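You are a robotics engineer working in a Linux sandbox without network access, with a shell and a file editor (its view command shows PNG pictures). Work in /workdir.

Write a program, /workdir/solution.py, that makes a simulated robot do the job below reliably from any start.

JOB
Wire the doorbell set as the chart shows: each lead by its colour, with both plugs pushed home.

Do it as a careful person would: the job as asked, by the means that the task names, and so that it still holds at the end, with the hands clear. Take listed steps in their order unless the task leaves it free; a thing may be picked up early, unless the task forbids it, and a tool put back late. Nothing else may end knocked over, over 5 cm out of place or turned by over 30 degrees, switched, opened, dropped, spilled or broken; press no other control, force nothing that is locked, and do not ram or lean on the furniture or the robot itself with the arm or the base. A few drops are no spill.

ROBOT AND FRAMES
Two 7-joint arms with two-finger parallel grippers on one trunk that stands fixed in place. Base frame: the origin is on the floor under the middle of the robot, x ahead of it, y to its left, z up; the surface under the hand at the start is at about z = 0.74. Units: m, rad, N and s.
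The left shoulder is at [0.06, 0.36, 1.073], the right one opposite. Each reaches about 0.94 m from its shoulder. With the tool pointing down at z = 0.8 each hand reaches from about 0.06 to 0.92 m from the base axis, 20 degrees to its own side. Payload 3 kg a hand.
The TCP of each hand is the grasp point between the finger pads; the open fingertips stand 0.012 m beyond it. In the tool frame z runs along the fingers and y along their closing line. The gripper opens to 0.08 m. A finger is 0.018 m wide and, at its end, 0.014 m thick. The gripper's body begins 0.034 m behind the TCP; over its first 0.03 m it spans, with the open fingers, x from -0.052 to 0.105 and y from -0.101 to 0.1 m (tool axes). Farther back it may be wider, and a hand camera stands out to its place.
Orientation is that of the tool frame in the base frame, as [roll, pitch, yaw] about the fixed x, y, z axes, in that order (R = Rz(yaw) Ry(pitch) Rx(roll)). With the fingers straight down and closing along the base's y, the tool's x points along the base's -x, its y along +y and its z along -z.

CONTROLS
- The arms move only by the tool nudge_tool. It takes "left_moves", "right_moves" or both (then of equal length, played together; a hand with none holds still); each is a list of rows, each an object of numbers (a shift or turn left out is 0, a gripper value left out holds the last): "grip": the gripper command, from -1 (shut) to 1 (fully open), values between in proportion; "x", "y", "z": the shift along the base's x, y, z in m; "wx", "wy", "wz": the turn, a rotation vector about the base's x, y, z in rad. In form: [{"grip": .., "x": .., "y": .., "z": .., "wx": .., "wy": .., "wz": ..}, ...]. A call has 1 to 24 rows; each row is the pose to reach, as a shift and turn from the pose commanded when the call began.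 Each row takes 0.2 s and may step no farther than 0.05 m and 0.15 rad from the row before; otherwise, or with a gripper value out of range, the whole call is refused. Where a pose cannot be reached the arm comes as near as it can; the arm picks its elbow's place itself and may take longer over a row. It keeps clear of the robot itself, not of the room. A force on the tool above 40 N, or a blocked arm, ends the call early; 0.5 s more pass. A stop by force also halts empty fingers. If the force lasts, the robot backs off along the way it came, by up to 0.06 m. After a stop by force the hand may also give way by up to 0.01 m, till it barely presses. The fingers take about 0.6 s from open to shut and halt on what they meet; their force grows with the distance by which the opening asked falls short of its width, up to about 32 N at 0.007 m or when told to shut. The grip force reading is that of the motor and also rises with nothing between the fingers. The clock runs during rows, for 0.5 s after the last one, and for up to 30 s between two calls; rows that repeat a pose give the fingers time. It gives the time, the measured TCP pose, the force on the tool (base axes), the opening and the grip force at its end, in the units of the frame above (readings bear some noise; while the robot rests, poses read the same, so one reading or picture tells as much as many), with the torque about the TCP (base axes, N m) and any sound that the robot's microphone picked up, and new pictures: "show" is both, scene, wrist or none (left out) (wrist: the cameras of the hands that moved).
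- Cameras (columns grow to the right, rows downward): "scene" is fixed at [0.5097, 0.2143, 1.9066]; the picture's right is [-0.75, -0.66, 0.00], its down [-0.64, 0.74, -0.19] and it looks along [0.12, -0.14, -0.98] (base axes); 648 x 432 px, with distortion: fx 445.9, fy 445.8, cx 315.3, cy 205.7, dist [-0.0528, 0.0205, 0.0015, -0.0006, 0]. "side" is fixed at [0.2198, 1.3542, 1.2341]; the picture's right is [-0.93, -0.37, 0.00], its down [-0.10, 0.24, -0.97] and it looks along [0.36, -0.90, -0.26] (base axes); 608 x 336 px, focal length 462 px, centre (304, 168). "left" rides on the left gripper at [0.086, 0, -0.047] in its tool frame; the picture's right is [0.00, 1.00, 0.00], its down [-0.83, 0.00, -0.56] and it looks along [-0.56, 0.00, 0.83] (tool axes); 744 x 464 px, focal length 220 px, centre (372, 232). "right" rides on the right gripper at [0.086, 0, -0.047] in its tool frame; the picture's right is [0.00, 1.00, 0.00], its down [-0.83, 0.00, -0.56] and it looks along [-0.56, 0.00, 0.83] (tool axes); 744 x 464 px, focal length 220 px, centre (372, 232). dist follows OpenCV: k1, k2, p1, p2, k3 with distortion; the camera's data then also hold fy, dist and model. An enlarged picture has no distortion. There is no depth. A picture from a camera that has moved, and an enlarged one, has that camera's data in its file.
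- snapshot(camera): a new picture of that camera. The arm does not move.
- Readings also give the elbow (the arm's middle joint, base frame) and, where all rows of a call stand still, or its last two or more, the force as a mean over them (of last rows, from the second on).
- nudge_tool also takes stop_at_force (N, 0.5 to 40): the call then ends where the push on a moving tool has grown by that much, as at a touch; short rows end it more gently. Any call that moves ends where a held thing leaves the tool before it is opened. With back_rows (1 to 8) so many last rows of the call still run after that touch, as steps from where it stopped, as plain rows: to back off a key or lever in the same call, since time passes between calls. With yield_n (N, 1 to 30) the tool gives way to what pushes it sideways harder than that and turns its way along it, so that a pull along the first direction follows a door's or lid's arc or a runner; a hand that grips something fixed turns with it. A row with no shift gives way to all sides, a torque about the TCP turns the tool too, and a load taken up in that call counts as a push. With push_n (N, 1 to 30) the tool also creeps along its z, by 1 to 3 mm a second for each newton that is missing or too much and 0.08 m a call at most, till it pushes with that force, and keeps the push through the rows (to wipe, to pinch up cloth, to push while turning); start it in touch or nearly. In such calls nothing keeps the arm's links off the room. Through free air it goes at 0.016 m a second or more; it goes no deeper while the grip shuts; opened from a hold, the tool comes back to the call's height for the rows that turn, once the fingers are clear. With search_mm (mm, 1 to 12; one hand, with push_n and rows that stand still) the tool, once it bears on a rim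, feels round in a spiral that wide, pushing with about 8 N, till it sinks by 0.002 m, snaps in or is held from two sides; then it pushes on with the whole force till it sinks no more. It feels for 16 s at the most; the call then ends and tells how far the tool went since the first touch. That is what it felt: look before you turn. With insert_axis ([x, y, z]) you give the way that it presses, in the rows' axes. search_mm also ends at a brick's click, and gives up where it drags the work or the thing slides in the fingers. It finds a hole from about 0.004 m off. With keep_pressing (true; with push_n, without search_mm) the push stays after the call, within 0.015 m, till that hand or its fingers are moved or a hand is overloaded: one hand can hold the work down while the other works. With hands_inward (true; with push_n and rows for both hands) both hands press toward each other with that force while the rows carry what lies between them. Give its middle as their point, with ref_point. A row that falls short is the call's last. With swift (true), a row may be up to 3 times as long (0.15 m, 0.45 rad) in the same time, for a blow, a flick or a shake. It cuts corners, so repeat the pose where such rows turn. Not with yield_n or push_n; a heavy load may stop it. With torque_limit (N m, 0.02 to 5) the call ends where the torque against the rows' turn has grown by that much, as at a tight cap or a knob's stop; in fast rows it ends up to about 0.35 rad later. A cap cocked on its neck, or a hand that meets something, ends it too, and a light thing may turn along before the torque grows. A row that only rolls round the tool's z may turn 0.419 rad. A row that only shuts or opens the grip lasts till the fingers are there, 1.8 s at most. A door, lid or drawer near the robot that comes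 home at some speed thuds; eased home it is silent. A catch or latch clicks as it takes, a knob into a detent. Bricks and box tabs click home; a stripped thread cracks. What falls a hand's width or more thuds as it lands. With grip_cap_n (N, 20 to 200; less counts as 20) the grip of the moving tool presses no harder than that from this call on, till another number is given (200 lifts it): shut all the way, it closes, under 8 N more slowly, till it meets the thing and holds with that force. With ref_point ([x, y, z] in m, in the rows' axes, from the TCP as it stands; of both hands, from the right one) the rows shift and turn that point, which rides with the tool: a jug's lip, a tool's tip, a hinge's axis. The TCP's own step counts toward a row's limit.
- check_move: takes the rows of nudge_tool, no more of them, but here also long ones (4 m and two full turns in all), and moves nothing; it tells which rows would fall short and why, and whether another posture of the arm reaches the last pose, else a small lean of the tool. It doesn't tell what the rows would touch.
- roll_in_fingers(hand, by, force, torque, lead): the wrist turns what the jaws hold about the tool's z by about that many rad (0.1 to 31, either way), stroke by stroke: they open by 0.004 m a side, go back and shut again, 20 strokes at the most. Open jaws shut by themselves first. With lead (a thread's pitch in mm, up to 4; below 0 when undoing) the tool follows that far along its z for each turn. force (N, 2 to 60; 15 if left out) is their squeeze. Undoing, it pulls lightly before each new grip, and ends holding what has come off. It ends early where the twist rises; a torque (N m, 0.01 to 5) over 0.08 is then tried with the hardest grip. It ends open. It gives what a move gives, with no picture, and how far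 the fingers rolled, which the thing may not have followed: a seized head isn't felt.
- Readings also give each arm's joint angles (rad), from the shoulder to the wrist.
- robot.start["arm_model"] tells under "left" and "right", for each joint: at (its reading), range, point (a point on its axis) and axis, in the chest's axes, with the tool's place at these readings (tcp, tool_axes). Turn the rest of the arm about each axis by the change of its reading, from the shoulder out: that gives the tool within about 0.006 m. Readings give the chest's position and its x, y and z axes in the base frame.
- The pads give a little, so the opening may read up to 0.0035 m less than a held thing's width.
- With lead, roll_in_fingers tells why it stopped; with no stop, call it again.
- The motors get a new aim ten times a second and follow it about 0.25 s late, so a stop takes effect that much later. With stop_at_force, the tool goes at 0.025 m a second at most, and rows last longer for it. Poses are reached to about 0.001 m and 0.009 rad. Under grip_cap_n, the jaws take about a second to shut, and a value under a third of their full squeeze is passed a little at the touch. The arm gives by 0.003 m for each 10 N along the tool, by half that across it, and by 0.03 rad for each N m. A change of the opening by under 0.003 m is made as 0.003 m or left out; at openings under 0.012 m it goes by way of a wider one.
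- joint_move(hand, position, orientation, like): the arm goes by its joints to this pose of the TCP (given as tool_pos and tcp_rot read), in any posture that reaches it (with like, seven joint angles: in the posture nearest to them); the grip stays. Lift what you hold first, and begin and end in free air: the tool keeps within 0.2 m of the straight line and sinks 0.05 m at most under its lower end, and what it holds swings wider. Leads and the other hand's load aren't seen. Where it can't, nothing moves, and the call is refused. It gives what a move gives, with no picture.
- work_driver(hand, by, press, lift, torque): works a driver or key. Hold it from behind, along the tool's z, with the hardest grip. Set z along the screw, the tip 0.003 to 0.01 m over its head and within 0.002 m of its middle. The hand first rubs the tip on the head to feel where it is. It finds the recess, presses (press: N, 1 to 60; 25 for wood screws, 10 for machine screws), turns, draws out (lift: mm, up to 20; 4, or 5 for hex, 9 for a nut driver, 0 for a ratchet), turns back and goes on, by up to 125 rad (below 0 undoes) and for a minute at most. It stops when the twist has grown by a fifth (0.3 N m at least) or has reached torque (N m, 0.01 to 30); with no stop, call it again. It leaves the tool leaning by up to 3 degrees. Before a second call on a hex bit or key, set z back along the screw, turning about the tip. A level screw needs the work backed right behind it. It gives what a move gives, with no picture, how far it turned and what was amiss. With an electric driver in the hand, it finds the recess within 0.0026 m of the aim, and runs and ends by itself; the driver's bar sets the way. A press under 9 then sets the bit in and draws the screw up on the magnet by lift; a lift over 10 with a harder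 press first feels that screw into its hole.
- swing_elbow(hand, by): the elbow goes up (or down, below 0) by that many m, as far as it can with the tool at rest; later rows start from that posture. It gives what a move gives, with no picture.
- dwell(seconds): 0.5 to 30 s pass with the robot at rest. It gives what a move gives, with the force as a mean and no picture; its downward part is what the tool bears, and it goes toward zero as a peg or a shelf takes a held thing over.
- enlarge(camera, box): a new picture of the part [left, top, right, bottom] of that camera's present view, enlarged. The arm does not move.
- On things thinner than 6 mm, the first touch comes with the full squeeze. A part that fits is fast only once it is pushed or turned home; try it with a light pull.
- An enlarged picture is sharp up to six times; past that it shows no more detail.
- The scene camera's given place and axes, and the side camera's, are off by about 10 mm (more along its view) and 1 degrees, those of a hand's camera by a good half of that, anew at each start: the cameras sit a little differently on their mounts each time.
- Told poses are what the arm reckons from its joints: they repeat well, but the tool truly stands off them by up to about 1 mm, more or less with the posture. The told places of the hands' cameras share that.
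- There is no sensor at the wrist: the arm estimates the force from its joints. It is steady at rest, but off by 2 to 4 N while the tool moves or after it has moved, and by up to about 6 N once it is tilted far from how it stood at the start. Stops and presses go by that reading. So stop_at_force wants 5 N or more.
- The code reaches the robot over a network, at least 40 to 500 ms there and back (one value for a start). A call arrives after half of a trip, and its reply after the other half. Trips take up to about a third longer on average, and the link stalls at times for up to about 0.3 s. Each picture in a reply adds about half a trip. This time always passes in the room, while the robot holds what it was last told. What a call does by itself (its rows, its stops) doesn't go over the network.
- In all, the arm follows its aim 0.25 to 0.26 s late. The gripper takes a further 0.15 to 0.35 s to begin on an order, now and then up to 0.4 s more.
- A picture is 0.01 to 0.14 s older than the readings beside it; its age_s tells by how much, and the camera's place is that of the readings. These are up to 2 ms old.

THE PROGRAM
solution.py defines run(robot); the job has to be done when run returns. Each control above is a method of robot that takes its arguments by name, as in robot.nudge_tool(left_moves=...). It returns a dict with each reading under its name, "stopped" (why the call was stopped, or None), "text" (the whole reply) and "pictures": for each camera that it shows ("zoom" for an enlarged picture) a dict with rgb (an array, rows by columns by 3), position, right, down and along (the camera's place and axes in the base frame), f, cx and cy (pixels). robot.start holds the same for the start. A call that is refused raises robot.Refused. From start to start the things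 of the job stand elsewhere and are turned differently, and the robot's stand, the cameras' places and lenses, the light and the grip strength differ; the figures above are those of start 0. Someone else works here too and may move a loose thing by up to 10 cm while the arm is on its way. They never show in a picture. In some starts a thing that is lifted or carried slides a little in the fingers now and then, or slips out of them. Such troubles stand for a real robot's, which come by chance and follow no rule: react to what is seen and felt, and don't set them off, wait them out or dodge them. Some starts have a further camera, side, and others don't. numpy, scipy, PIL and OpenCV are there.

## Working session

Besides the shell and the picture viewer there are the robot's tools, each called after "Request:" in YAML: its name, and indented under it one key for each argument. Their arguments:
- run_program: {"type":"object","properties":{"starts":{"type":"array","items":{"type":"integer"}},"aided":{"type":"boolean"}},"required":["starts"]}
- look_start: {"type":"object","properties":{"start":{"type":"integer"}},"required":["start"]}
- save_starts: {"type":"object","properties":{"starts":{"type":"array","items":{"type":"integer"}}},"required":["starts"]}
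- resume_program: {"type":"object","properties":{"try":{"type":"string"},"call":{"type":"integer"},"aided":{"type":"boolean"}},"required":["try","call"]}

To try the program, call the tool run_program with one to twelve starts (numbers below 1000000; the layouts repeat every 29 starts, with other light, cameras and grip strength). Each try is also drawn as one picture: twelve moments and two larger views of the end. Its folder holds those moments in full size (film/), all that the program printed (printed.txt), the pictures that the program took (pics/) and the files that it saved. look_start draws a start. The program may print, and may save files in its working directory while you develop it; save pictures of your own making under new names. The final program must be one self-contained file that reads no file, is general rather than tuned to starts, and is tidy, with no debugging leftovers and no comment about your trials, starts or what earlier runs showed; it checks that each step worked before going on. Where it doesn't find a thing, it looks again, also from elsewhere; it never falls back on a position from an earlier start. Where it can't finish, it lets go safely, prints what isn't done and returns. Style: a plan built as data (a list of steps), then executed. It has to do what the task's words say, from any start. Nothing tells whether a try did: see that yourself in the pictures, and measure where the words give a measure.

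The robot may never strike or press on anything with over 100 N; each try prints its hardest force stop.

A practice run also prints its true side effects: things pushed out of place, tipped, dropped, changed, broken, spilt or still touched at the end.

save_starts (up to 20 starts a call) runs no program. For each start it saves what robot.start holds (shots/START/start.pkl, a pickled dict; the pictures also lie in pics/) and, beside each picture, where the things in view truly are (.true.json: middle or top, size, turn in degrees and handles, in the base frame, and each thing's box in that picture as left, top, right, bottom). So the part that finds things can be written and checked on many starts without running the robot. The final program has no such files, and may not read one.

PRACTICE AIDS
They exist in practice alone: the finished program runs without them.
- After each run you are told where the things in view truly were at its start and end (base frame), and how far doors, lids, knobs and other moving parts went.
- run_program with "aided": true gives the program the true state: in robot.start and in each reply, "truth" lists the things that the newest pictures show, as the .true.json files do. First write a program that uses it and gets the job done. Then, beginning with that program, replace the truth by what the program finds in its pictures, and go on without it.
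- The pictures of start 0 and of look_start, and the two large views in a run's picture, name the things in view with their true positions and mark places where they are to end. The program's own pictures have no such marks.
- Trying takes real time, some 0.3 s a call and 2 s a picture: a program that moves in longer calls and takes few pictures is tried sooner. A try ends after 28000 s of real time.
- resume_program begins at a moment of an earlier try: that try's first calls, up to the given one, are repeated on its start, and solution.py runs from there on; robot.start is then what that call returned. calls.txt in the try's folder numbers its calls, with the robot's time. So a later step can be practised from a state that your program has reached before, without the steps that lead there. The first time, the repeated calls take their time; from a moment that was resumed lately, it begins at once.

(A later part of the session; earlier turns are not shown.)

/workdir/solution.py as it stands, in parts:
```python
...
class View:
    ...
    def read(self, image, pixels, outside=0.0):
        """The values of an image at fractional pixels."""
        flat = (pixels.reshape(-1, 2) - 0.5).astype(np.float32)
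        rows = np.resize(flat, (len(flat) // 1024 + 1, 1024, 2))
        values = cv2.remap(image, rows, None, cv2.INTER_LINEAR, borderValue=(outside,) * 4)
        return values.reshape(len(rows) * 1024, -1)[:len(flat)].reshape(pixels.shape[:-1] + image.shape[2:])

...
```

Request:
run_program:
  starts: [273,274,275,276,277,278,279,280,281,282,283,295]

```text
start 273: the program ran to its end; ended at 893 s after 365 calls; force stops 0; side effects: none; picture: runs/022_start273/film.png
truly, at the start (base frame, m): green lead middle [0.548, -0.199, 0.743]; green plug middle [0.602, -0.055, 0.747], turned 143.0 degrees; green plug middle [0.645, -0.08, 0.747], turned -22.0 degrees; white lead middle [0.512, 0.252, 0.742]; white plug middle [0.537, 0.1, 0.747], turned -167.0 degrees; white plug middle [0.584, 0.116, 0.747], turned -167.0 degrees; blue lead middle [0.704, 0.2, 0.743]; blue plug middle [0.687, 0.047, 0.747], turned 174.0 degrees; blue plug middle [0.737, 0.05, 0.747], turned 20.0 degrees; red lead middle [0.611, -0.309, 0.743]; red plug middle [0.666, -0.166, 0.747], turned 143.0 degrees; red plug middle [0.709, -0.191, 0.747], turned 135.0 degrees
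truly, at the end (base frame, m): green lead middle [0.637, 0.115, 0.752]; green plug middle [0.763, 0.28, 0.77], turned -94.0 degrees; green plug middle [0.762, -0.052, 0.769], turned -8.0 degrees; white lead middle [0.633, -0.01, 0.751]; white plug middle [0.763, -0.164, 0.77], turned 173.0 degrees; white plug middle [0.763, 0.14, 0.77], turned 91.0 degrees; blue lead middle [0.632, -0.146, 0.75]; blue plug middle [0.763, -0.3, 0.77], turned 164.0 degrees; blue plug middle [0.763, 0.004, 0.77], turned 179.0 degrees; red lead middle [0.638, -0.275, 0.753]; red plug middle [0.763, -0.108, 0.77], turned -78.0 degrees; red plug middle [0.763, -0.44, 0.77], turned -85.0 degrees
All leads are wired as the chart shows.

start 274: the program ran to its end; ended at 918 s after 420 calls; force stops 0; side effects: none; picture: runs/022_start274/film.png
truly, at the start (base frame, m): green lead middle [0.491, -0.291, 0.725]; green plug middle [0.511, -0.142, 0.747], turned -23.0 degrees; green plug middle [0.558, -0.161, 0.747], turned -25.0 degrees; white lead middle [0.581, 0.179, 0.743]; white plug middle [0.523, 0.037, 0.747], turned 160.0 degrees; white plug middle [0.571, 0.026, 0.747], turned 7.0 degrees; blue lead middle [0.685, 0.23, 0.743]; blue plug middle [0.671, 0.077, 0.747], turned 175.0 degrees; blue plug middle [0.721, 0.08, 0.747], turned 20.0 degrees; red lead middle [0.714, -0.251, 0.743]; red plug middle [0.64, -0.124, 0.747], turned -155.0 degrees; red plug middle [0.683, -0.097, 0.747], turned -156.0 degrees
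truly, at the end (base frame, m): green lead middle [0.638, 0.121, 0.755]; green plug middle [0.763, -0.052, 0.77], turned 97.0 degrees; green plug middle [0.763, 0.28, 0.77], turned 77.0 degrees; white lead middle [0.632, -0.013, 0.751]; white plug middle [0.763, -0.164, 0.77], turned 99.0 degrees; white plug middle [0.763, 0.14, 0.77], turned -13.0 degrees; blue lead middle [0.632, -0.147, 0.751]; blue plug middle [0.763, -0.3, 0.77], turned 119.0 degrees; blue plug middle [0.763, 0.004, 0.77], turned 96.0 degrees; red lead middle [0.637, -0.274, 0.756]; red plug middle [0.763, -0.108, 0.77], turned 92.0 degrees; red plug middle [0.763, -0.44, 0.77], turned -90.0 degrees
All leads are wired as the chart shows.

start 275: the program ran to its end; ended at 970 s after 452 calls; force stops 0; side effects: none; picture: runs/022_start275/film.png
truly, at the start (base frame, m): green lead middle [0.621, -0.262, 0.743]; green plug middle [0.625, -0.141, 0.747], turned -156.0 degrees; green plug middle [0.667, -0.116, 0.747], turned 37.0 degrees; white lead middle [0.645, 0.077, 0.743]; white plug middle [0.545, -0.038, 0.747], turned -21.0 degrees; white plug middle [0.586, -0.067, 0.747], turned -22.0 degrees; blue lead middle [0.672, 0.155, 0.744]; blue plug middle [0.655, 0.003, 0.747], turned 173.0 degrees; blue plug middle [0.704, 0.005, 0.747], turned 5.0 degrees; red lead middle [0.647, -0.335, 0.743]; red plug middle [0.677, -0.184, 0.747], turned 153.0 degrees; red plug middle [0.724, -0.202, 0.747], turned 145.0 degrees
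truly, at the end (base frame, m): green lead middle [0.639, 0.078, 0.754]; green plug middle [0.763, 0.23, 0.77], turned -81.0 degrees; green plug middle [0.763, -0.102, 0.77], turned 90.0 degrees; white lead middle [0.631, -0.066, 0.752]; white plug middle [0.763, -0.214, 0.77], turned 91.0 degrees; white plug middle [0.763, 0.09, 0.77], turned 93.0 degrees; blue lead middle [0.632, -0.201, 0.752]; blue plug middle [0.763, -0.046, 0.77], turned -88.0 degrees; blue plug middle [0.763, -0.35, 0.77], turned -22.0 degrees; red lead middle [0.638, -0.325, 0.753]; red plug middle [0.763, -0.158, 0.77], turned -90.0 degrees; red plug middle [0.763, -0.49, 0.77], turned 44.0 degrees
All leads are wired as the chart shows.

start 276: the program ran to its end; ended at 858 s after 368 calls; force stops 0; side effects: none; picture: runs/022_start276/film.png
truly, at the start (base frame, m): green lead middle [0.598, -0.298, 0.743]; green plug middle [0.524, -0.164, 0.747], turned -168.0 degrees; green plug middle [0.571, -0.147, 0.747], turned 32.0 degrees; white lead middle [0.463, 0.052, 0.743]; white plug middle [0.43, -0.099, 0.747], turned 170.0 degrees; white plug middle [0.48, -0.101, 0.747], turned 17.0 degrees; blue lead middle [0.546, 0.216, 0.743]; blue plug middle [0.575, 0.065, 0.747], turned -170.0 degrees; blue plug middle [0.622, 0.082, 0.747], turned 35.0 degrees; red lead middle [0.603, -0.446, 0.743]; red plug middle [0.537, -0.315, 0.747], turned -156.0 degrees; red plug middle [0.583, -0.29, 0.747], turned -159.0 degrees
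truly, at the end (base frame, m): green lead middle [0.54, 0.066, 0.754]; green plug middle [0.663, 0.23, 0.77], turned -90.0 degrees; green plug middle [0.663, -0.102, 0.77], turned -84.0 degrees; white lead middle [0.531, -0.06, 0.751]; white plug middle [0.663, -0.214, 0.77], turned 90.0 degrees; white plug middle [0.663, 0.09, 0.77], turned 122.0 degrees; blue lead middle [0.533, -0.195, 0.75]; blue plug middle [0.662, -0.35, 0.769], turned -154.0 degrees; blue plug middle [0.663, -0.046, 0.77], turned 137.0 degrees; red lead middle [0.54, -0.318, 0.753]; red plug middle [0.663, -0.158, 0.77], turned 124.0 degrees; red plug middle [0.663, -0.49, 0.77], turned 78.0 degrees
All leads are wired as the chart shows.

start 277: the program ran to its end; ended at 761 s after 371 calls; force stops 0; side effects: none; picture: runs/022_start277/film.png
truly, at the start (base frame, m): green lead middle [0.591, -0.057, 0.744]; green plug middle [0.604, 0.068, 0.747], turned -171.0 degrees; green plug middle [0.652, 0.081, 0.747], turned 22.0 degrees; white lead middle [0.581, 0.312, 0.743]; white plug middle [0.521, 0.171, 0.747], turned 159.0 degrees; white plug middle [0.57, 0.159, 0.747], turned 6.0 degrees; blue lead middle [0.68, 0.359, 0.743]; blue plug middle [0.659, 0.206, 0.747], turned 172.0 degrees; blue plug middle [0.709, 0.208, 0.747], turned 18.0 degrees; red lead middle [0.609, -0.187, 0.743]; red plug middle [0.628, -0.035, 0.747], turned 157.0 degrees; red plug middle [0.676, -0.049, 0.747], turned 150.0 degrees
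truly, at the end (base frame, m): green lead middle [0.676, 0.266, 0.758]; green plug middle [0.763, 0.43, 0.77], turned -70.0 degrees; green plug middle [0.763, 0.098, 0.77], turned 90.0 degrees; white lead middle [0.631, 0.139, 0.751]; white plug middle [0.763, -0.014, 0.77], turned -146.0 degrees; white plug middle [0.763, 0.29, 0.77], turned -111.0 degrees; blue lead middle [0.632, 0.003, 0.75]; blue plug middle [0.763, -0.15, 0.77], turned 95.0 degrees; blue plug middle [0.763, 0.154, 0.77], turned -90.0 degrees; red lead middle [0.638, -0.125, 0.753]; red plug middle [0.763, 0.042, 0.77], turned -99.0 degrees; red plug middle [0.763, -0.29, 0.77], turned 91.0 degrees
All leads are wired as the chart shows.

start 278: the program ran to its end; ended at 1006 s after 480 calls; force stops 0; side effects: none; picture: runs/022_start278/film.png
truly, at the start (base frame, m): green lead middle [0.467, -0.244, 0.701]; green plug middle [0.517, -0.111, 0.748], turned -31.0 degrees; green plug middle [0.556, -0.144, 0.747], turned -40.0 degrees; white lead middle [0.576, 0.207, 0.743]; white plug middle [0.54, 0.057, 0.747], turned 169.0 degrees; white plug middle [0.59, 0.054, 0.747], turned 152.0 degrees; blue lead middle [0.64, 0.299, 0.743]; blue plug middle [0.624, 0.146, 0.747], turned 171.0 degrees; blue plug middle [0.674, 0.149, 0.747], turned 22.0 degrees; red lead middle [0.648, -0.186, 0.743]; red plug middle [0.67, -0.034, 0.747], turned 155.0 degrees; red plug middle [0.718, -0.049, 0.747], turned 148.0 degrees
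truly, at the end (base frame, m): green lead middle [0.64, 0.216, 0.755]; green plug middle [0.763, 0.048, 0.77], turned -49.0 degrees; green plug middle [0.763, 0.38, 0.769], turned -171.0 degrees; white lead middle [0.631, 0.086, 0.751]; white plug middle [0.763, -0.064, 0.77], turned 91.0 degrees; white plug middle [0.763, 0.24, 0.77], turned 97.0 degrees; blue lead middle [0.632, -0.05, 0.75]; blue plug middle [0.763, -0.2, 0.77], turned -89.0 degrees; blue plug middle [0.763, 0.104, 0.77], turned 99.0 degrees; red lead middle [0.637, -0.175, 0.753]; red plug middle [0.763, -0.008, 0.77], turned -11.0 degrees; red plug middle [0.763, -0.34, 0.77], turned 77.0 degrees
All leads are wired as the chart shows.

start 279: the program ran to its end; ended at 1068 s after 446 calls; force stops 0; side effects: none; picture: runs/022_start279/film.png
truly, at the start (base frame, m): green lead middle [0.605, -0.218, 0.744]; green plug middle [0.501, -0.104, 0.747], turned -154.0 degrees; green plug middle [0.545, -0.078, 0.747], turned -154.0 degrees; white lead middle [0.653, 0.288, 0.743]; white plug middle [0.614, 0.14, 0.747], turned 168.0 degrees; white plug middle [0.664, 0.135, 0.747], turned 8.0 degrees; blue lead middle [0.663, 0.124, 0.743]; blue plug middle [0.58, -0.001, 0.747], turned 144.0 degrees; blue plug middle [0.624, -0.025, 0.747], turned -21.0 degrees; red lead middle [0.543, -0.275, 0.743]; red plug middle [0.616, -0.14, 0.748], turned -160.0 degrees; red plug middle [0.656, -0.171, 0.747], turned 129.0 degrees
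truly, at the end (base frame, m): green lead middle [0.588, 0.112, 0.753]; green plug middle [0.713, 0.28, 0.77], turned -10.0 degrees; green plug middle [0.713, -0.052, 0.77], turned -90.0 degrees; white lead middle [0.581, -0.012, 0.751]; white plug middle [0.713, -0.164, 0.77], turned 120.0 degrees; white plug middle [0.713, 0.14, 0.77], turned -141.0 degrees; blue lead middle [0.581, -0.148, 0.75]; blue plug middle [0.713, -0.3, 0.77], turned 164.0 degrees; blue plug middle [0.713, 0.004, 0.77], turned 133.0 degrees; red lead middle [0.587, -0.28, 0.755]; red plug middle [0.713, -0.108, 0.77], turned -84.0 degrees; red plug middle [0.713, -0.44, 0.77], turned 72.0 degrees
All leads are wired as the chart shows.

start 280: the program ran to its end; ended at 838 s after 389 calls; force stops 0; side effects: none; picture: runs/022_start280/film.png
truly, at the start (base frame, m): green lead middle [0.661, -0.247, 0.743]; green plug middle [0.623, -0.099, 0.747], turned 178.0 degrees; green plug middle [0.673, -0.094, 0.747], turned 14.0 degrees; white lead middle [0.427, 0.122, 0.716]; white plug middle [0.477, -0.018, 0.747], turned -146.0 degrees; white plug middle [0.516, 0.012, 0.747], turned -143.0 degrees; blue lead middle [0.663, 0.179, 0.743]; blue plug middle [0.588, 0.052, 0.747], turned 141.0 degrees; blue plug middle [0.63, 0.025, 0.747], turned -25.0 degrees; red lead middle [0.504, -0.301, 0.743]; red plug middle [0.569, -0.162, 0.747], turned 138.0 degrees; red plug middle [0.61, -0.19, 0.747], turned 126.0 degrees
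truly, at the end (base frame, m): green lead middle [0.589, 0.116, 0.751]; green plug middle [0.713, 0.28, 0.77], turned -98.0 degrees; green plug middle [0.713, -0.052, 0.77], turned -78.0 degrees; white lead middle [0.584, -0.005, 0.751]; white plug middle [0.713, -0.164, 0.77], turned 82.0 degrees; white plug middle [0.713, 0.14, 0.77], turned -91.0 degrees; blue lead middle [0.584, -0.153, 0.75]; blue plug middle [0.713, -0.3, 0.77], turned 104.0 degrees; blue plug middle [0.713, 0.004, 0.77], turned 70.0 degrees; red lead middle [0.587, -0.275, 0.753]; red plug middle [0.713, -0.108, 0.77], turned -102.0 degrees; red plug middle [0.713, -0.44, 0.77], turned -58.0 degrees
All leads are wired as the chart shows.

start 281: the program ran to its end; ended at 979 s after 443 calls; force stops 0; side effects: none; picture: runs/022_start281/film.png
truly, at the start (base frame, m): green lead middle [0.61, -0.155, 0.743]; green plug middle [0.54, -0.017, 0.747], turned -169.0 degrees; green plug middle [0.589, -0.004, 0.747], turned 44.0 degrees; white lead middle [0.766, 0.124, 0.768]; white plug middle [0.65, 0.035, 0.747], turned 137.0 degrees; white plug middle [0.69, 0.005, 0.747], turned 136.0 degrees; blue lead middle [0.598, 0.288, 0.743]; blue plug middle [0.672, 0.153, 0.747], turned -152.0 degrees; blue plug middle [0.711, 0.184, 0.747], turned 54.0 degrees; red lead middle [0.693, -0.307, 0.743]; red plug middle [0.679, -0.152, 0.747], turned 178.0 degrees; red plug middle [0.723, -0.162, 0.747], turned 10.0 degrees
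truly, at the end (base frame, m): green lead middle [0.638, 0.214, 0.753]; green plug middle [0.763, 0.38, 0.77], turned 69.0 degrees; green plug middle [0.763, 0.048, 0.77], turned 44.0 degrees; white lead middle [0.631, 0.09, 0.752]; white plug middle [0.763, 0.24, 0.77], turned -89.0 degrees; white plug middle [0.763, -0.064, 0.77], turned -90.0 degrees; blue lead middle [0.651, -0.048, 0.753]; blue plug middle [0.763, -0.2, 0.77], turned 88.0 degrees; blue plug middle [0.763, 0.104, 0.77], turned -91.0 degrees; red lead middle [0.638, -0.174, 0.753]; red plug middle [0.763, -0.008, 0.77], turned -94.0 degrees; red plug middle [0.763, -0.34, 0.77], turned -81.0 degrees
All leads are wired as the chart shows.

start 282: the program ran to its end; ended at 834 s after 386 calls; force stops 0; side effects: none; picture: runs/022_start282/film.png
truly, at the start (base frame, m): green lead middle [0.544, -0.285, 0.744]; green plug middle [0.54, -0.123, 0.747], turned 0.0 degrees; green plug middle [0.571, -0.147, 0.747], turned 8.0 degrees; white lead middle [0.538, 0.281, 0.744]; white plug middle [0.54, 0.13, 0.747], turned 12.0 degrees; white plug middle [0.6, 0.136, 0.747], turned -168.0 degrees; blue lead middle [0.551, 0.14, 0.743]; blue plug middle [0.581, -0.011, 0.747], turned 129.0 degrees; blue plug middle [0.627, 0.008, 0.747], turned -164.0 degrees; red lead middle [0.616, -0.224, 0.744]; red plug middle [0.633, -0.079, 0.747], turned 159.0 degrees; red plug middle [0.686, -0.08, 0.747], turned 153.0 degrees
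truly, at the end (base frame, m): green lead middle [0.638, 0.165, 0.752]; green plug middle [0.763, 0.33, 0.77], turned -34.0 degrees; green plug middle [0.763, -0.002, 0.77], turned 78.0 degrees; white lead middle [0.631, 0.04, 0.751]; white plug middle [0.763, -0.114, 0.77], turned 96.0 degrees; white plug middle [0.763, 0.19, 0.77], turned 124.0 degrees; blue lead middle [0.632, -0.1, 0.75]; blue plug middle [0.763, -0.25, 0.77], turned 94.0 degrees; blue plug middle [0.763, 0.054, 0.77], turned -81.0 degrees; red lead middle [0.637, -0.222, 0.753]; red plug middle [0.763, -0.058, 0.77], turned 9.0 degrees; red plug middle [0.763, -0.39, 0.77], turned -28.0 degrees
All leads are wired as the chart shows.

start 283: the program ran to its end; ended at 893 s after 407 calls; force stops 0; side effects: none; picture: runs/022_start283/film.png
truly, at the start (base frame, m): green lead middle [0.559, -0.234, 0.743]; green plug middle [0.519, -0.086, 0.747], turned 179.0 degrees; green plug middle [0.568, -0.081, 0.747], turned 15.0 degrees; white lead middle [0.636, 0.238, 0.743]; white plug middle [0.547, 0.112, 0.747], turned 147.0 degrees; white plug middle [0.592, 0.09, 0.747], turned -7.0 degrees; blue lead middle [0.74, 0.172, 0.743]; blue plug middle [0.703, 0.023, 0.747], turned 166.0 degrees; blue plug middle [0.753, 0.019, 0.747], turned 12.0 degrees; red lead middle [0.667, -0.288, 0.743]; red plug middle [0.667, -0.135, 0.747], turned 164.0 degrees; red plug middle [0.717, -0.143, 0.747], turned 156.0 degrees
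truly, at the end (base frame, m): green lead middle [0.638, 0.114, 0.753]; green plug middle [0.763, 0.28, 0.77], turned -34.0 degrees; green plug middle [0.763, -0.052, 0.77], turned 92.0 degrees; white lead middle [0.631, -0.011, 0.751]; white plug middle [0.763, -0.164, 0.77], turned -90.0 degrees; white plug middle [0.763, 0.14, 0.77], turned -147.0 degrees; blue lead middle [0.632, -0.146, 0.751]; blue plug middle [0.763, -0.3, 0.77], turned -102.0 degrees; blue plug middle [0.763, 0.004, 0.77], turned -85.0 degrees; red lead middle [0.637, -0.274, 0.753]; red plug middle [0.763, -0.108, 0.77], turned -25.0 degrees; red plug middle [0.763, -0.44, 0.77], turned -1.0 degrees
All leads are wired as the chart shows.

start 295: the program ran to its end; ended at 860 s after 416 calls; force stops 0; side effects: none; picture: runs/022_start295/film.png
truly, at the start (base frame, m): green lead middle [0.677, -0.379, 0.744]; green plug middle [0.559, -0.28, 0.747], turned -146.0 degrees; green plug middle [0.598, -0.248, 0.747], turned -147.0 degrees; white lead middle [0.536, 0.014, 0.743]; white plug middle [0.596, -0.128, 0.747], turned -154.0 degrees; white plug middle [0.638, -0.101, 0.747], turned -154.0 degrees; blue lead middle [0.697, 0.138, 0.743]; blue plug middle [0.623, 0.004, 0.747], turned 151.0 degrees; blue plug middle [0.67, -0.013, 0.747], turned -3.0 degrees; red lead middle [0.649, -0.417, 0.744]; red plug middle [0.692, -0.27, 0.747], turned -28.0 degrees; red plug middle [0.738, -0.291, 0.748], turned -83.0 degrees
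truly, at the end (base frame, m): green lead middle [0.638, 0.065, 0.752]; green plug middle [0.763, 0.23, 0.77], turned -92.0 degrees; green plug middle [0.763, -0.102, 0.77], turned -88.0 degrees; white lead middle [0.636, -0.055, 0.752]; white plug middle [0.763, -0.214, 0.77], turned -90.0 degrees; white plug middle [0.763, 0.09, 0.769], turned -115.0 degrees; blue lead middle [0.633, -0.197, 0.751]; blue plug middle [0.763, -0.35, 0.77], turned 107.0 degrees; blue plug middle [0.763, -0.046, 0.77], turned -91.0 degrees; red lead middle [0.638, -0.323, 0.755]; red plug middle [0.763, -0.49, 0.77], turned -100.0 degrees; red plug middle [0.763, -0.158, 0.77], turned 90.0 degrees
All leads are wired as the chart shows.
```

```bash
cd /workdir && cmp solution.py final_v10.py && echo same && wc -l solution.py && python3 -c "import ast;ast.parse(open('solution.py').read());print('parses')" && grep -nE "open\(|pickle|truth|imwrite|np\.save|np\.load" solution.py; ls; ls tries 2>/dev/null | tail -20
```

```text
same
1563 solution.py
parses
__pycache__
base.py
cal1_left.pkl
cal1_right.pkl
chart
edit.py
final_v10.py
final_v8.py
final_v9.py
g.py
jl.py
ld.py
m.py
mk.sh
mkfinal.sh
mont.py
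pics
res.py
rp.py
runs
shots
solution.py
src
src_v1
src_v10
src_v2
src_v3
src_v4
src_v5
src_v6
src_v7
src_v8
src_v9
start0
sv.py
t1.py
t10.py
t11.py
t12.py
t13.py
t14.py
t15.py
t16.py
t17.py
t18.py
t19.py
t2.py
t20.py
t21.py
t22.py
t23.py
t24.py
t25.py
t26.py
t27.py
t28.py
t29.py
t3.py
t30.py
t31.py
t32.py
t33.py
t34.py
t35.py
t36.py
t37.py
t38.py
t39.py
t4.py
t40.py
t41.py
t42.py
t43.py
t44.py
t45.py
t46.py
t47.py
t5.py
t6.py
t7.py
t8.py
t9.py
tr.py
view
```

```bash
cd /workdir && sed -n 1,60p solution.py && echo ...... && tail -90 solution.py
```

```text
"""Wire the doorbell set as its chart shows.

The hands first calibrate their cameras on the brass rings of the sockets and read the chart. From
that a plan is made: lay the leads out side by side, plug them in one by one, and press every plug
home once more. Each step looks at the table, acts and looks again until it has worked.

A pose is (x, y, z, yaw, pitch) in the base frame, with a roll appended where it matters. A plug's
frame has its origin in the middle of the body and x toward the pin. A hand's frame has its origin
at the TCP, x away from the camera, y along the closing line and z from the fingertips to the wrist.
"""
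import contextlib
import itertools

import cv2
import numpy as np
from scipy import ndimage
from scipy.optimize import least_squares
from scipy.sparse.csgraph import dijkstra
from scipy.spatial import cKDTree
from scipy.spatial.transform import Rotation

TABLE_Z = 0.74
SOCKET_HEIGHT = 0.030
SOCKET_COUNT = 8
RING_RADIUS = 0.0104
BOX_HALF_WIDTH, WIDE_BOX_DEPTH, BOX_HEIGHT, BOX_TOP_HEIGHT = 0.038, 0.11, 0.068, 0.034
CHART_LEAN = 0.55
PLUG_HALF_LENGTH, PLUG_HALF_WIDTH = 0.015, 0.0075
LEAD_LENGTH, FOLDED_LENGTH, CABLE_HEIGHT = 0.565, 0.265, 0.003
COLOURS = ("red", "green", "blue", "white")

SIDES = {"left": 1, "right": -1}
OPENING, WIDE_OPENING, EMPTY_GAP = 0.030, 0.050, 0.0006
GIVE_PER_NEWTON = 0.0003
TOOL_TO_HAND = np.diag([-1.0, 1.0, -1.0])


class Failure(Exception):
    """A move or a check did not turn out as planned."""


def other_than(hand):
    return next(other for other in SIDES if other != hand)


# ---------------------------------------------------------------- geometry

def axes_of(pose):
    """The rotation matrix of a pose."""
    cy, sy, cp, sp = np.cos(pose[3]), np.sin(pose[3]), np.cos(pose[4]), np.sin(pose[4])
    axes = np.array([[cy * cp, -sy, -cy * sp], [sy * cp, cy, -sy * sp], [sp, 0.0, cp]])
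    if len(pose) == 5:
        return axes
    return axes @ np.array([[1, 0, 0], [0, np.cos(pose[5]), -np.sin(pose[5])], [0, np.sin(pose[5]), np.cos(pose[5])]])


def placed(pose, points):
    """Points given in the frame of a pose, in the base frame."""
    return np.asarray(points) @ axes_of(pose).T + pose[:3]

......

    # ---- making sure

    def press_home(self, socket):
        """Take hold of a seated plug again and push it as far as it goes. Returns whether it was in its socket."""
        rig, seat = self.rig, self.bench.seat(socket)
        grasp = min(fitting_grasps(rig, self.bench, socket),
                    key=lambda grasp: grasp.cost + abs(seat[1] - rig.shoulder[grasp.hand][1]))
        try:
            self.hover(grasp, seat, 0.11, grasp.tilt)
            self.take_hold(grasp, seat)
        except Failure:
            there = rig.gap(grasp.hand) > grasp.least_gap
            rig.open_to(grasp.hand, OPENING)
            self.rise(grasp.hand)
            return there
        self.push(grasp, socket)
        resisted = rig.reply["stopped"] or rig.reply[grasp.hand + "_wrist_force"][0] < -8
        self.leave_home(grasp)
        return bool(resisted)

    def press_all(self):
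        """Press every seated plug home, and forget those that have come out."""
        self.rig.heard("pop")
        self.seated = {socket: colour for socket, colour in sorted(self.seated.items()) if self.press_home(socket)}
        self.relays.clear()

    def secure(self, wiring):
        """Press every plug home, as later leads may have tugged at it, and plug in again what has come out."""
        for rounds_left in (3, 2, 1, 0):
            self.press_all()
            if len(self.seated) == SOCKET_COUNT and not self.rig.heard("pop"):
                return True
            for colour, sockets in wiring.items():
                if rounds_left and len(self.seats(colour)) < 2:
                    self.wire(colour, sockets)
        return False

    def withdraw(self):
        for hand in SIDES:
            self.give_up_hold(hand)
            self.stand_aside(hand)
        return True


# ---------------------------------------------------------------- the plan

def make_plan(bench, wiring):
    """The steps of the job, each as its purpose, a method of Job that tells whether it worked, and its arguments.

    No finished lead may come to lie over a loose one. So all leads are first laid side by side, and
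    each is looked at again before its turn. By then the leftmost one has room to move up before its
    own sockets, where its two legs need not cross.
    """
    right, middle, left, far_left = sorted(wiring, key=lambda colour: sum(wiring[colour]))
    at_turn = {right: bench.berth(-0.13, -0.35, 1.05), middle: bench.berth(-0.135, 0.03, -1.05),
               left: bench.berth(-0.135, 0.25, -1.05), far_left: bench.berth(-0.13, 0.34, -1.05)}
    at_first = {**at_turn, far_left: bench.berth(-0.075, 0.47, -0.8)}
    plan = [(f"draw the {colour} lead in from the edge", Job.draw_in, colour, at_first[colour])
            for colour in (far_left, right, left, middle)]
    plan += [(f"lay out the {colour} lead", Job.lay_out, colour, at_first[colour])
             for colour in (far_left, right, left, middle, left)]
    for colour in (middle, left, far_left, right):
        plan += [(f"lay the {colour} lead ready", Job.lay_out, colour, at_turn[colour]),
                 (f"plug in the {colour} lead", Job.wire, colour, wiring[colour])]
    return plan + [("press all plugs home", Job.secure, wiring), ("take the hands away", Job.withdraw)]


def run(robot):
    """Read the chart and carry out the plan; a step that fails does not keep the other leads from being wired."""
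    rig = Rig(robot)
    try:
        sockets, views = find_sockets(rig)
        bench = Bench(sockets)
        wiring = read_chart(rig, bench, views)
    except Failure as failure:
        print(f"Not done: no lead is wired, as {failure}.")
        return
    job = Job(rig, bench)
    for purpose, action, *arguments in make_plan(bench, wiring):
        try:
            if not action(job, *arguments):
                raise Failure("all tries were in vain")
        except Failure as failure:
            print(f"Could not {purpose}: {failure}.")
    missing = [colour for colour in wiring if len(job.seats(colour)) < 2]
    for colour in missing:
        print(f"Not done: the {colour} lead is not plugged in at both ends.")
    if not missing:
        print("All leads are wired as the chart shows.")
```

Request:
run_program:
  starts: [284,285,286,287,288,289,290,291,292,293,294,296]

```text
start 284: the program ran to its end; ended at 872 s after 387 calls; force stops 0; side effects: none; picture: runs/023_start284/film.png
truly, at the start (base frame, m): green lead middle [0.632, -0.26, 0.743]; green plug middle [0.604, -0.129, 0.747], turned -156.0 degrees; green plug middle [0.647, -0.104, 0.747], turned 37.0 degrees; white lead middle [0.435, -0.009, 0.719]; white plug middle [0.461, -0.158, 0.747], turned -157.0 degrees; white plug middle [0.509, -0.132, 0.747], turned -150.0 degrees; blue lead middle [0.7, 0.176, 0.743]; blue plug middle [0.659, 0.039, 0.747], turned 148.0 degrees; blue plug middle [0.705, 0.018, 0.747], turned -10.0 degrees; red lead middle [0.691, -0.411, 0.743]; red plug middle [0.656, -0.262, 0.747], turned 178.0 degrees; red plug middle [0.705, -0.257, 0.747], turned 174.0 degrees
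truly, at the end (base frame, m): green lead middle [0.592, 0.076, 0.753]; green plug middle [0.713, 0.23, 0.77], turned -91.0 degrees; green plug middle [0.713, -0.102, 0.77], turned -93.0 degrees; white lead middle [0.583, -0.054, 0.75]; white plug middle [0.713, -0.214, 0.77], turned 83.0 degrees; white plug middle [0.713, 0.09, 0.77], turned -101.0 degrees; blue lead middle [0.584, -0.21, 0.75]; blue plug middle [0.712, -0.35, 0.769], turned -176.0 degrees; blue plug middle [0.712, -0.046, 0.769], turned 172.0 degrees; red lead middle [0.587, -0.325, 0.753]; red plug middle [0.713, -0.158, 0.77], turned 112.0 degrees; red plug middle [0.713, -0.49, 0.77], turned -8.0 degrees
All leads are wired as the chart shows.

start 285: the program ran to its end; ended at 856 s after 411 calls; force stops 1, the hardest at 40 N; side effects: none; picture: runs/023_start285/film.png
truly, at the start (base frame, m): green lead middle [0.494, -0.298, 0.743]; green plug middle [0.507, -0.145, 0.747], turned 159.0 degrees; green plug middle [0.555, -0.157, 0.747], turned -4.0 degrees; white lead middle [0.597, 0.146, 0.743]; white plug middle [0.618, -0.006, 0.747], turned -170.0 degrees; white plug middle [0.666, 0.009, 0.747], turned 66.0 degrees; blue lead middle [0.503, 0.222, 0.743]; blue plug middle [0.524, 0.07, 0.747], turned -173.0 degrees; blue plug middle [0.572, 0.085, 0.747], turned 33.0 degrees; red lead middle [0.588, -0.232, 0.743]; red plug middle [0.605, -0.076, 0.747], turned 147.0 degrees; red plug middle [0.65, -0.098, 0.747], turned 146.0 degrees
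truly, at the end (base frame, m): green lead middle [0.588, 0.213, 0.754]; green plug middle [0.713, 0.38, 0.77], turned 100.0 degrees; green plug middle [0.713, 0.048, 0.77], turned -96.0 degrees; white lead middle [0.581, 0.087, 0.751]; white plug middle [0.713, -0.064, 0.77], turned 35.0 degrees; white plug middle [0.713, 0.24, 0.77], turned -79.0 degrees; blue lead middle [0.583, -0.048, 0.751]; blue plug middle [0.713, -0.2, 0.77], turned 87.0 degrees; blue plug middle [0.713, 0.104, 0.77], turned -87.0 degrees; red lead middle [0.588, -0.181, 0.753]; red plug middle [0.713, -0.008, 0.77], turned -101.0 degrees; red plug middle [0.713, -0.34, 0.77], turned 89.0 degrees
All leads are wired as the chart shows.

start 286: the program ran to its end; ended at 875 s after 344 calls; force stops 0; side effects: none; picture: runs/023_start286/film.png
truly, at the start (base frame, m): green lead middle [0.532, -0.051, 0.743]; green plug middle [0.48, 0.094, 0.747], turned -177.0 degrees; green plug middle [0.529, 0.103, 0.747], turned 24.0 degrees; white lead middle [0.458, 0.392, 0.743]; white plug middle [0.436, 0.24, 0.747], turned 174.0 degrees; white plug middle [0.486, 0.241, 0.747], turned 20.0 degrees; blue lead middle [0.6, 0.219, 0.743]; blue plug middle [0.574, 0.067, 0.747], turned 170.0 degrees; blue plug middle [0.624, 0.067, 0.747], turned 16.0 degrees; red lead middle [0.617, -0.214, 0.743]; red plug middle [0.553, -0.082, 0.747], turned -159.0 degrees; red plug middle [0.599, -0.058, 0.747], turned -163.0 degrees
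truly, at the end (base frame, m): green lead middle [0.538, 0.266, 0.753]; green plug middle [0.663, 0.43, 0.77], turned -75.0 degrees; green plug middle [0.663, 0.098, 0.77], turned 91.0 degrees; white lead middle [0.532, 0.139, 0.751]; white plug middle [0.663, -0.014, 0.77], turned -150.0 degrees; white plug middle [0.663, 0.29, 0.77], turned 87.0 degrees; blue lead middle [0.532, -0.001, 0.75]; blue plug middle [0.663, -0.15, 0.77], turned -92.0 degrees; blue plug middle [0.663, 0.154, 0.77], turned -99.0 degrees; red lead middle [0.538, -0.119, 0.753]; red plug middle [0.663, 0.042, 0.77], turned 93.0 degrees; red plug middle [0.663, -0.29, 0.77], turned 9.0 degrees
All leads are wired as the chart shows.

start 287: the program ran to its end; ended at 926 s after 439 calls; force stops 0; side effects: none; picture: runs/023_start287/film.png
truly, at the start (base frame, m): green lead middle [0.624, -0.271, 0.743]; green plug middle [0.668, -0.124, 0.747], turned 147.0 degrees; green plug middle [0.713, -0.146, 0.747], turned -17.0 degrees; white lead middle [0.485, 0.123, 0.719]; white plug middle [0.513, -0.025, 0.747], turned -155.0 degrees; white plug middle [0.56, 0.001, 0.747], turned -150.0 degrees; blue lead middle [0.616, 0.172, 0.743]; blue plug middle [0.625, 0.019, 0.747], turned -177.0 degrees; blue plug middle [0.674, 0.03, 0.747], turned 29.0 degrees; red lead middle [0.697, -0.445, 0.743]; red plug middle [0.695, -0.292, 0.747], turned 164.0 degrees; red plug middle [0.744, -0.299, 0.747], turned 157.0 degrees
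truly, at the end (base frame, m): green lead middle [0.664, 0.064, 0.757]; green plug middle [0.763, -0.102, 0.77], turned 88.0 degrees; green plug middle [0.763, 0.23, 0.77], turned -94.0 degrees; white lead middle [0.633, -0.065, 0.752]; white plug middle [0.763, 0.09, 0.77], turned 91.0 degrees; white plug middle [0.763, -0.214, 0.77], turned 38.0 degrees; blue lead middle [0.632, -0.201, 0.751]; blue plug middle [0.763, -0.35, 0.77], turned 91.0 degrees; blue plug middle [0.763, -0.046, 0.77], turned 88.0 degrees; red lead middle [0.637, -0.321, 0.753]; red plug middle [0.763, -0.158, 0.77], turned 85.0 degrees; red plug middle [0.763, -0.49, 0.77], turned 43.0 degrees
All leads are wired as the chart shows.

start 288: the program ran to its end; ended at 959 s after 401 calls; force stops 0; side effects: none; picture: runs/023_start288/film.png
truly, at the start (base frame, m): green lead middle [0.594, -0.224, 0.743]; green plug middle [0.552, -0.076, 0.747], turned 179.0 degrees; green plug middle [0.602, -0.071, 0.747], turned 15.0 degrees; white lead middle [0.65, 0.293, 0.744]; white plug middle [0.546, 0.175, 0.747], turned 139.0 degrees; white plug middle [0.589, 0.158, 0.747], turned 146.0 degrees; blue lead middle [0.685, 0.236, 0.744]; blue plug middle [0.635, 0.089, 0.747], turned -4.0 degrees; blue plug middle [0.683, 0.085, 0.747], turned -7.0 degrees; red lead middle [0.718, -0.184, 0.743]; red plug middle [0.657, -0.05, 0.747], turned -161.0 degrees; red plug middle [0.702, -0.028, 0.747], turned -162.0 degrees
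truly, at the end (base frame, m): green lead middle [0.639, 0.165, 0.751]; green plug middle [0.763, 0.33, 0.77], turned 97.0 degrees; green plug middle [0.763, -0.002, 0.77], turned 59.0 degrees; white lead middle [0.632, 0.037, 0.752]; white plug middle [0.763, -0.114, 0.77], turned 92.0 degrees; white plug middle [0.763, 0.19, 0.77], turned 88.0 degrees; blue lead middle [0.633, -0.099, 0.754]; blue plug middle [0.763, -0.25, 0.77], turned -90.0 degrees; blue plug middle [0.763, 0.054, 0.77], turned -91.0 degrees; red lead middle [0.639, -0.22, 0.754]; red plug middle [0.763, -0.058, 0.77], turned -125.0 degrees; red plug middle [0.763, -0.39, 0.77], turned 92.0 degrees
All leads are wired as the chart shows.

start 289: the program ran to its end; ended at 1160 s after 463 calls; force stops 0; side effects: none; picture: runs/023_start289/film.png
truly, at the start (base frame, m): green lead middle [0.469, -0.309, 0.743]; green plug middle [0.485, -0.157, 0.747], turned -9.0 degrees; green plug middle [0.533, -0.17, 0.747], turned -9.0 degrees; white lead middle [0.482, 0.046, 0.743]; white plug middle [0.543, -0.095, 0.747], turned -153.0 degrees; white plug middle [0.585, -0.068, 0.747], turned -153.0 degrees; blue lead middle [0.609, 0.192, 0.743]; blue plug middle [0.619, 0.039, 0.747], turned -177.0 degrees; blue plug middle [0.668, 0.05, 0.747], turned 28.0 degrees; red lead middle [0.693, -0.248, 0.743]; red plug middle [0.642, -0.111, 0.747], turned -162.0 degrees; red plug middle [0.687, -0.091, 0.747], turned -165.0 degrees
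truly, at the end (base frame, m): green lead middle [0.588, 0.111, 0.753]; green plug middle [0.713, 0.28, 0.77], turned -153.0 degrees; green plug middle [0.713, -0.052, 0.77], turned 80.0 degrees; white lead middle [0.581, -0.007, 0.754]; white plug middle [0.713, -0.164, 0.77], turned 48.0 degrees; white plug middle [0.713, 0.14, 0.77], turned 89.0 degrees; blue lead middle [0.582, -0.142, 0.751]; blue plug middle [0.713, -0.3, 0.77], turned 176.0 degrees; blue plug middle [0.713, 0.004, 0.77], turned -103.0 degrees; red lead middle [0.59, -0.266, 0.753]; red plug middle [0.713, -0.108, 0.77], turned 94.0 degrees; red plug middle [0.713, -0.44, 0.77], turned 87.0 degrees
All leads are wired as the chart shows.

start 290: the program ran to its end; ended at 843 s after 395 calls; force stops 0; side effects: none; picture: runs/023_start290/film.png
truly, at the start (base frame, m): green lead middle [0.745, -0.171, 0.767]; green plug middle [0.675, -0.05, 0.747], turned 40.0 degrees; green plug middle [0.717, -0.022, 0.747], turned 39.0 degrees; white lead middle [0.639, 0.139, 0.743]; white plug middle [0.568, -0.006, 0.747], turned 154.0 degrees; white plug middle [0.603, 0.003, 0.747], turned 137.0 degrees; blue lead middle [0.775, 0.352, 0.744]; blue plug middle [0.92, 0.557, 0.748], turned -37.0 degrees; blue plug middle [0.748, 0.103, 0.747], turned -173.0 degrees; red lead middle [0.587, -0.32, 0.743]; red plug middle [0.626, -0.172, 0.747], turned 149.0 degrees; red plug middle [0.672, -0.192, 0.747], turned 141.0 degrees
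truly, at the end (base frame, m): green lead middle [0.648, 0.158, 0.774]; green plug middle [0.763, 0.33, 0.77], turned -90.0 degrees; green plug middle [0.763, -0.002, 0.77], turned 90.0 degrees; white lead middle [0.631, 0.04, 0.751]; white plug middle [0.763, -0.114, 0.77], turned -91.0 degrees; white plug middle [0.763, 0.19, 0.77], turned 91.0 degrees; blue lead middle [0.634, -0.098, 0.752]; blue plug middle [0.763, 0.054, 0.77], turned -90.0 degrees; blue plug middle [0.763, -0.25, 0.77], turned 91.0 degrees; red lead middle [0.638, -0.225, 0.753]; red plug middle [0.763, -0.058, 0.77], turned -104.0 degrees; red plug middle [0.763, -0.39, 0.77], turned -86.0 degrees
All leads are wired as the chart shows.

start 291: the program ran to its end; ended at 852 s after 375 calls; force stops 0; side effects: none; picture: runs/023_start291/film.png
truly, at the start (base frame, m): green lead middle [0.61, -0.122, 0.743]; green plug middle [0.666, 0.021, 0.747], turned 142.0 degrees; green plug middle [0.709, -0.005, 0.747], turned -21.0 degrees; white lead middle [0.562, 0.325, 0.743]; white plug middle [0.521, 0.176, 0.747], turned 168.0 degrees; white plug middle [0.567, 0.174, 0.747], turned 173.0 degrees; blue lead middle [0.624, 0.349, 0.744]; blue plug middle [0.682, 0.207, 0.747], turned 34.0 degrees; blue plug middle [0.721, 0.231, 0.747], turned 36.0 degrees; red lead middle [0.607, -0.287, 0.743]; red plug middle [0.674, -0.149, 0.747], turned 138.0 degrees; red plug middle [0.715, -0.178, 0.747], turned 131.0 degrees
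truly, at the end (base frame, m): green lead middle [0.637, 0.215, 0.753]; green plug middle [0.763, 0.38, 0.77], turned 155.0 degrees; green plug middle [0.763, 0.048, 0.77], turned 11.0 degrees; white lead middle [0.631, 0.084, 0.751]; white plug middle [0.763, -0.064, 0.77], turned 141.0 degrees; white plug middle [0.763, 0.24, 0.77], turned -88.0 degrees; blue lead middle [0.632, -0.049, 0.752]; blue plug middle [0.763, 0.104, 0.77], turned 90.0 degrees; blue plug middle [0.763, -0.2, 0.77], turned 88.0 degrees; red lead middle [0.638, -0.175, 0.752]; red plug middle [0.763, -0.008, 0.77], turned -81.0 degrees; red plug middle [0.763, -0.34, 0.77], turned 77.0 degrees
All leads are wired as the chart shows.

start 292: the program ran to its end; ended at 975 s after 430 calls; force stops 0; side effects: none; picture: runs/023_start292/film.png
truly, at the start (base frame, m): green lead middle [0.479, -0.172, 0.743]; green plug middle [0.464, -0.02, 0.747], turned 170.0 degrees; green plug middle [0.513, -0.023, 0.747], turned 6.0 degrees; white lead middle [0.498, 0.262, 0.743]; white plug middle [0.481, 0.109, 0.747], turned 176.0 degrees; white plug middle [0.531, 0.112, 0.747], turned 22.0 degrees; blue lead middle [0.587, 0.304, 0.743]; blue plug middle [0.598, 0.151, 0.747], turned -176.0 degrees; blue plug middle [0.646, 0.162, 0.747], turned 30.0 degrees; red lead middle [0.65, -0.184, 0.743]; red plug middle [0.642, -0.03, 0.747], turned 166.0 degrees; red plug middle [0.692, -0.036, 0.747], turned 159.0 degrees
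truly, at the end (base frame, m): green lead middle [0.588, 0.215, 0.755]; green plug middle [0.713, 0.38, 0.77], turned -80.0 degrees; green plug middle [0.713, 0.048, 0.77], turned -162.0 degrees; white lead middle [0.621, 0.088, 0.763]; white plug middle [0.713, -0.064, 0.77], turned -90.0 degrees; white plug middle [0.713, 0.24, 0.77], turned 91.0 degrees; blue lead middle [0.583, -0.043, 0.75]; blue plug middle [0.713, -0.2, 0.77], turned -91.0 degrees; blue plug middle [0.713, 0.104, 0.77], turned -178.0 degrees; red lead middle [0.587, -0.175, 0.753]; red plug middle [0.713, -0.008, 0.77], turned 91.0 degrees; red plug middle [0.713, -0.34, 0.77], turned 15.0 degrees
All leads are wired as the chart shows.

start 293: the program ran to its end; ended at 853 s after 419 calls; force stops 0; side effects: none; picture: runs/023_start293/film.png
truly, at the start (base frame, m): green lead middle [0.401, -0.48, 0.739]; green plug middle [0.469, -0.343, 0.748], turned -35.0 degrees; green plug middle [0.509, -0.372, 0.748], turned -35.0 degrees; white lead middle [0.45, -0.004, 0.743]; white plug middle [0.511, -0.145, 0.747], turned -154.0 degrees; white plug middle [0.553, -0.118, 0.747], turned -154.0 degrees; blue lead middle [0.619, 0.185, 0.743]; blue plug middle [0.583, 0.035, 0.747], turned 167.0 degrees; blue plug middle [0.633, 0.032, 0.747], turned 12.0 degrees; red lead middle [0.607, -0.372, 0.743]; red plug middle [0.566, -0.224, 0.747], turned 179.0 degrees; red plug middle [0.616, -0.219, 0.747], turned 171.0 degrees
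truly, at the end (base frame, m): green lead middle [0.538, 0.074, 0.754]; green plug middle [0.663, -0.102, 0.77], turned 137.0 degrees; green plug middle [0.663, 0.23, 0.77], turned -94.0 degrees; white lead middle [0.556, -0.063, 0.753]; white plug middle [0.663, 0.09, 0.77], turned -92.0 degrees; white plug middle [0.663, -0.214, 0.77], turned -84.0 degrees; blue lead middle [0.533, -0.199, 0.75]; blue plug middle [0.663, -0.35, 0.77], turned 103.0 degrees; blue plug middle [0.663, -0.046, 0.77], turned -82.0 degrees; red lead middle [0.538, -0.324, 0.753]; red plug middle [0.663, -0.158, 0.77], turned 92.0 degrees; red plug middle [0.663, -0.49, 0.77], turned 87.0 degrees
All leads are wired as the chart shows.

start 294: the program ran to its end; ended at 943 s after 399 calls; force stops 0; side effects: none; picture: runs/023_start294/film.png
truly, at the start (base frame, m): green lead middle [0.531, -0.464, 0.744]; green plug middle [0.507, -0.311, 0.747], turned 51.0 degrees; green plug middle [0.573, -0.315, 0.747], turned 8.0 degrees; white lead middle [0.475, 0.129, 0.743]; white plug middle [0.441, -0.021, 0.747], turned 170.0 degrees; white plug middle [0.491, -0.024, 0.747], turned 16.0 degrees; blue lead middle [0.634, 0.033, 0.743]; blue plug middle [0.584, -0.105, 0.747], turned 152.0 degrees; blue plug middle [0.63, -0.124, 0.747], turned -14.0 degrees; red lead middle [0.569, -0.349, 0.743]; red plug middle [0.505, -0.215, 0.747], turned 16.0 degrees; red plug middle [0.552, -0.193, 0.747], turned -171.0 degrees
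truly, at the end (base frame, m): green lead middle [0.538, 0.064, 0.753]; green plug middle [0.663, 0.23, 0.77], turned 94.0 degrees; green plug middle [0.663, -0.102, 0.77], turned 90.0 degrees; white lead middle [0.532, -0.061, 0.751]; white plug middle [0.663, -0.214, 0.77], turned 108.0 degrees; white plug middle [0.663, 0.09, 0.77], turned 73.0 degrees; blue lead middle [0.534, -0.203, 0.75]; blue plug middle [0.663, -0.35, 0.77], turned 120.0 degrees; blue plug middle [0.663, -0.046, 0.77], turned 92.0 degrees; red lead middle [0.538, -0.325, 0.752]; red plug middle [0.663, -0.158, 0.77], turned 64.0 degrees; red plug middle [0.663, -0.49, 0.77], turned 42.0 degrees
All leads are wired as the chart shows.

start 296: the program ran to its end; ended at 848 s after 397 calls; force stops 0; side effects: none; picture: runs/023_start296/film.png
truly, at the start (base frame, m): green lead middle [0.587, -0.135, 0.743]; green plug middle [0.573, 0.018, 0.747], turned 169.0 degrees; green plug middle [0.622, 0.014, 0.747], turned 5.0 degrees; white lead middle [0.673, 0.348, 0.745]; white plug middle [0.559, 0.246, 0.747], turned 135.0 degrees; white plug middle [0.597, 0.215, 0.747], turned -27.0 degrees; blue lead middle [0.652, 0.286, 0.743]; blue plug middle [0.62, 0.134, 0.747], turned 168.0 degrees; blue plug middle [0.67, 0.135, 0.747], turned -1.0 degrees; red lead middle [0.656, -0.266, 0.743]; red plug middle [0.701, -0.119, 0.747], turned 147.0 degrees; red plug middle [0.746, -0.141, 0.747], turned 139.0 degrees
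truly, at the end (base frame, m): green lead middle [0.638, 0.214, 0.752]; green plug middle [0.763, 0.38, 0.77], turned 4.0 degrees; green plug middle [0.763, 0.048, 0.77], turned -82.0 degrees; white lead middle [0.632, 0.085, 0.751]; white plug middle [0.763, -0.064, 0.77], turned 132.0 degrees; white plug middle [0.763, 0.24, 0.77], turned -104.0 degrees; blue lead middle [0.632, -0.047, 0.75]; blue plug middle [0.763, -0.2, 0.77], turned -98.0 degrees; blue plug middle [0.763, 0.104, 0.77], turned 92.0 degrees; red lead middle [0.638, -0.175, 0.752]; red plug middle [0.763, -0.008, 0.77], turned -89.0 degrees; red plug middle [0.763, -0.34, 0.77], turned -72.0 degrees
All leads are wired as the chart shows.
```

```bash
cd /workdir && ls runs/023_start285 runs/023_start285/film && ls runs/023_start285/pics | wc -l && grep -n -i -E "stop|force" runs/023_start285/calls.txt | cut -c1-260 | head -60; echo; head -5 runs/023_start285/calls.txt | cut -c1-300; cat runs/023_start285/printed.txt
```

```text
runs/023_start285:
calls.txt
film
film.png
pics
printed.txt
solution.py

runs/023_start285/film:
00_0s.png
01_40s.png
02_65s.png
03_106s.png
04_157s.png
05_201s.png
06_283s.png
07_358s.png
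08_498s.png
09_686s.png
10_761s.png
11_856s.png
276

1 2.4 s nudge_tool
2 5.0 s nudge_tool
3 7.4 s nudge_tool
4 9.6 s nudge_tool
5 11.8 s nudge_tool
All leads are wired as the chart shows.
```

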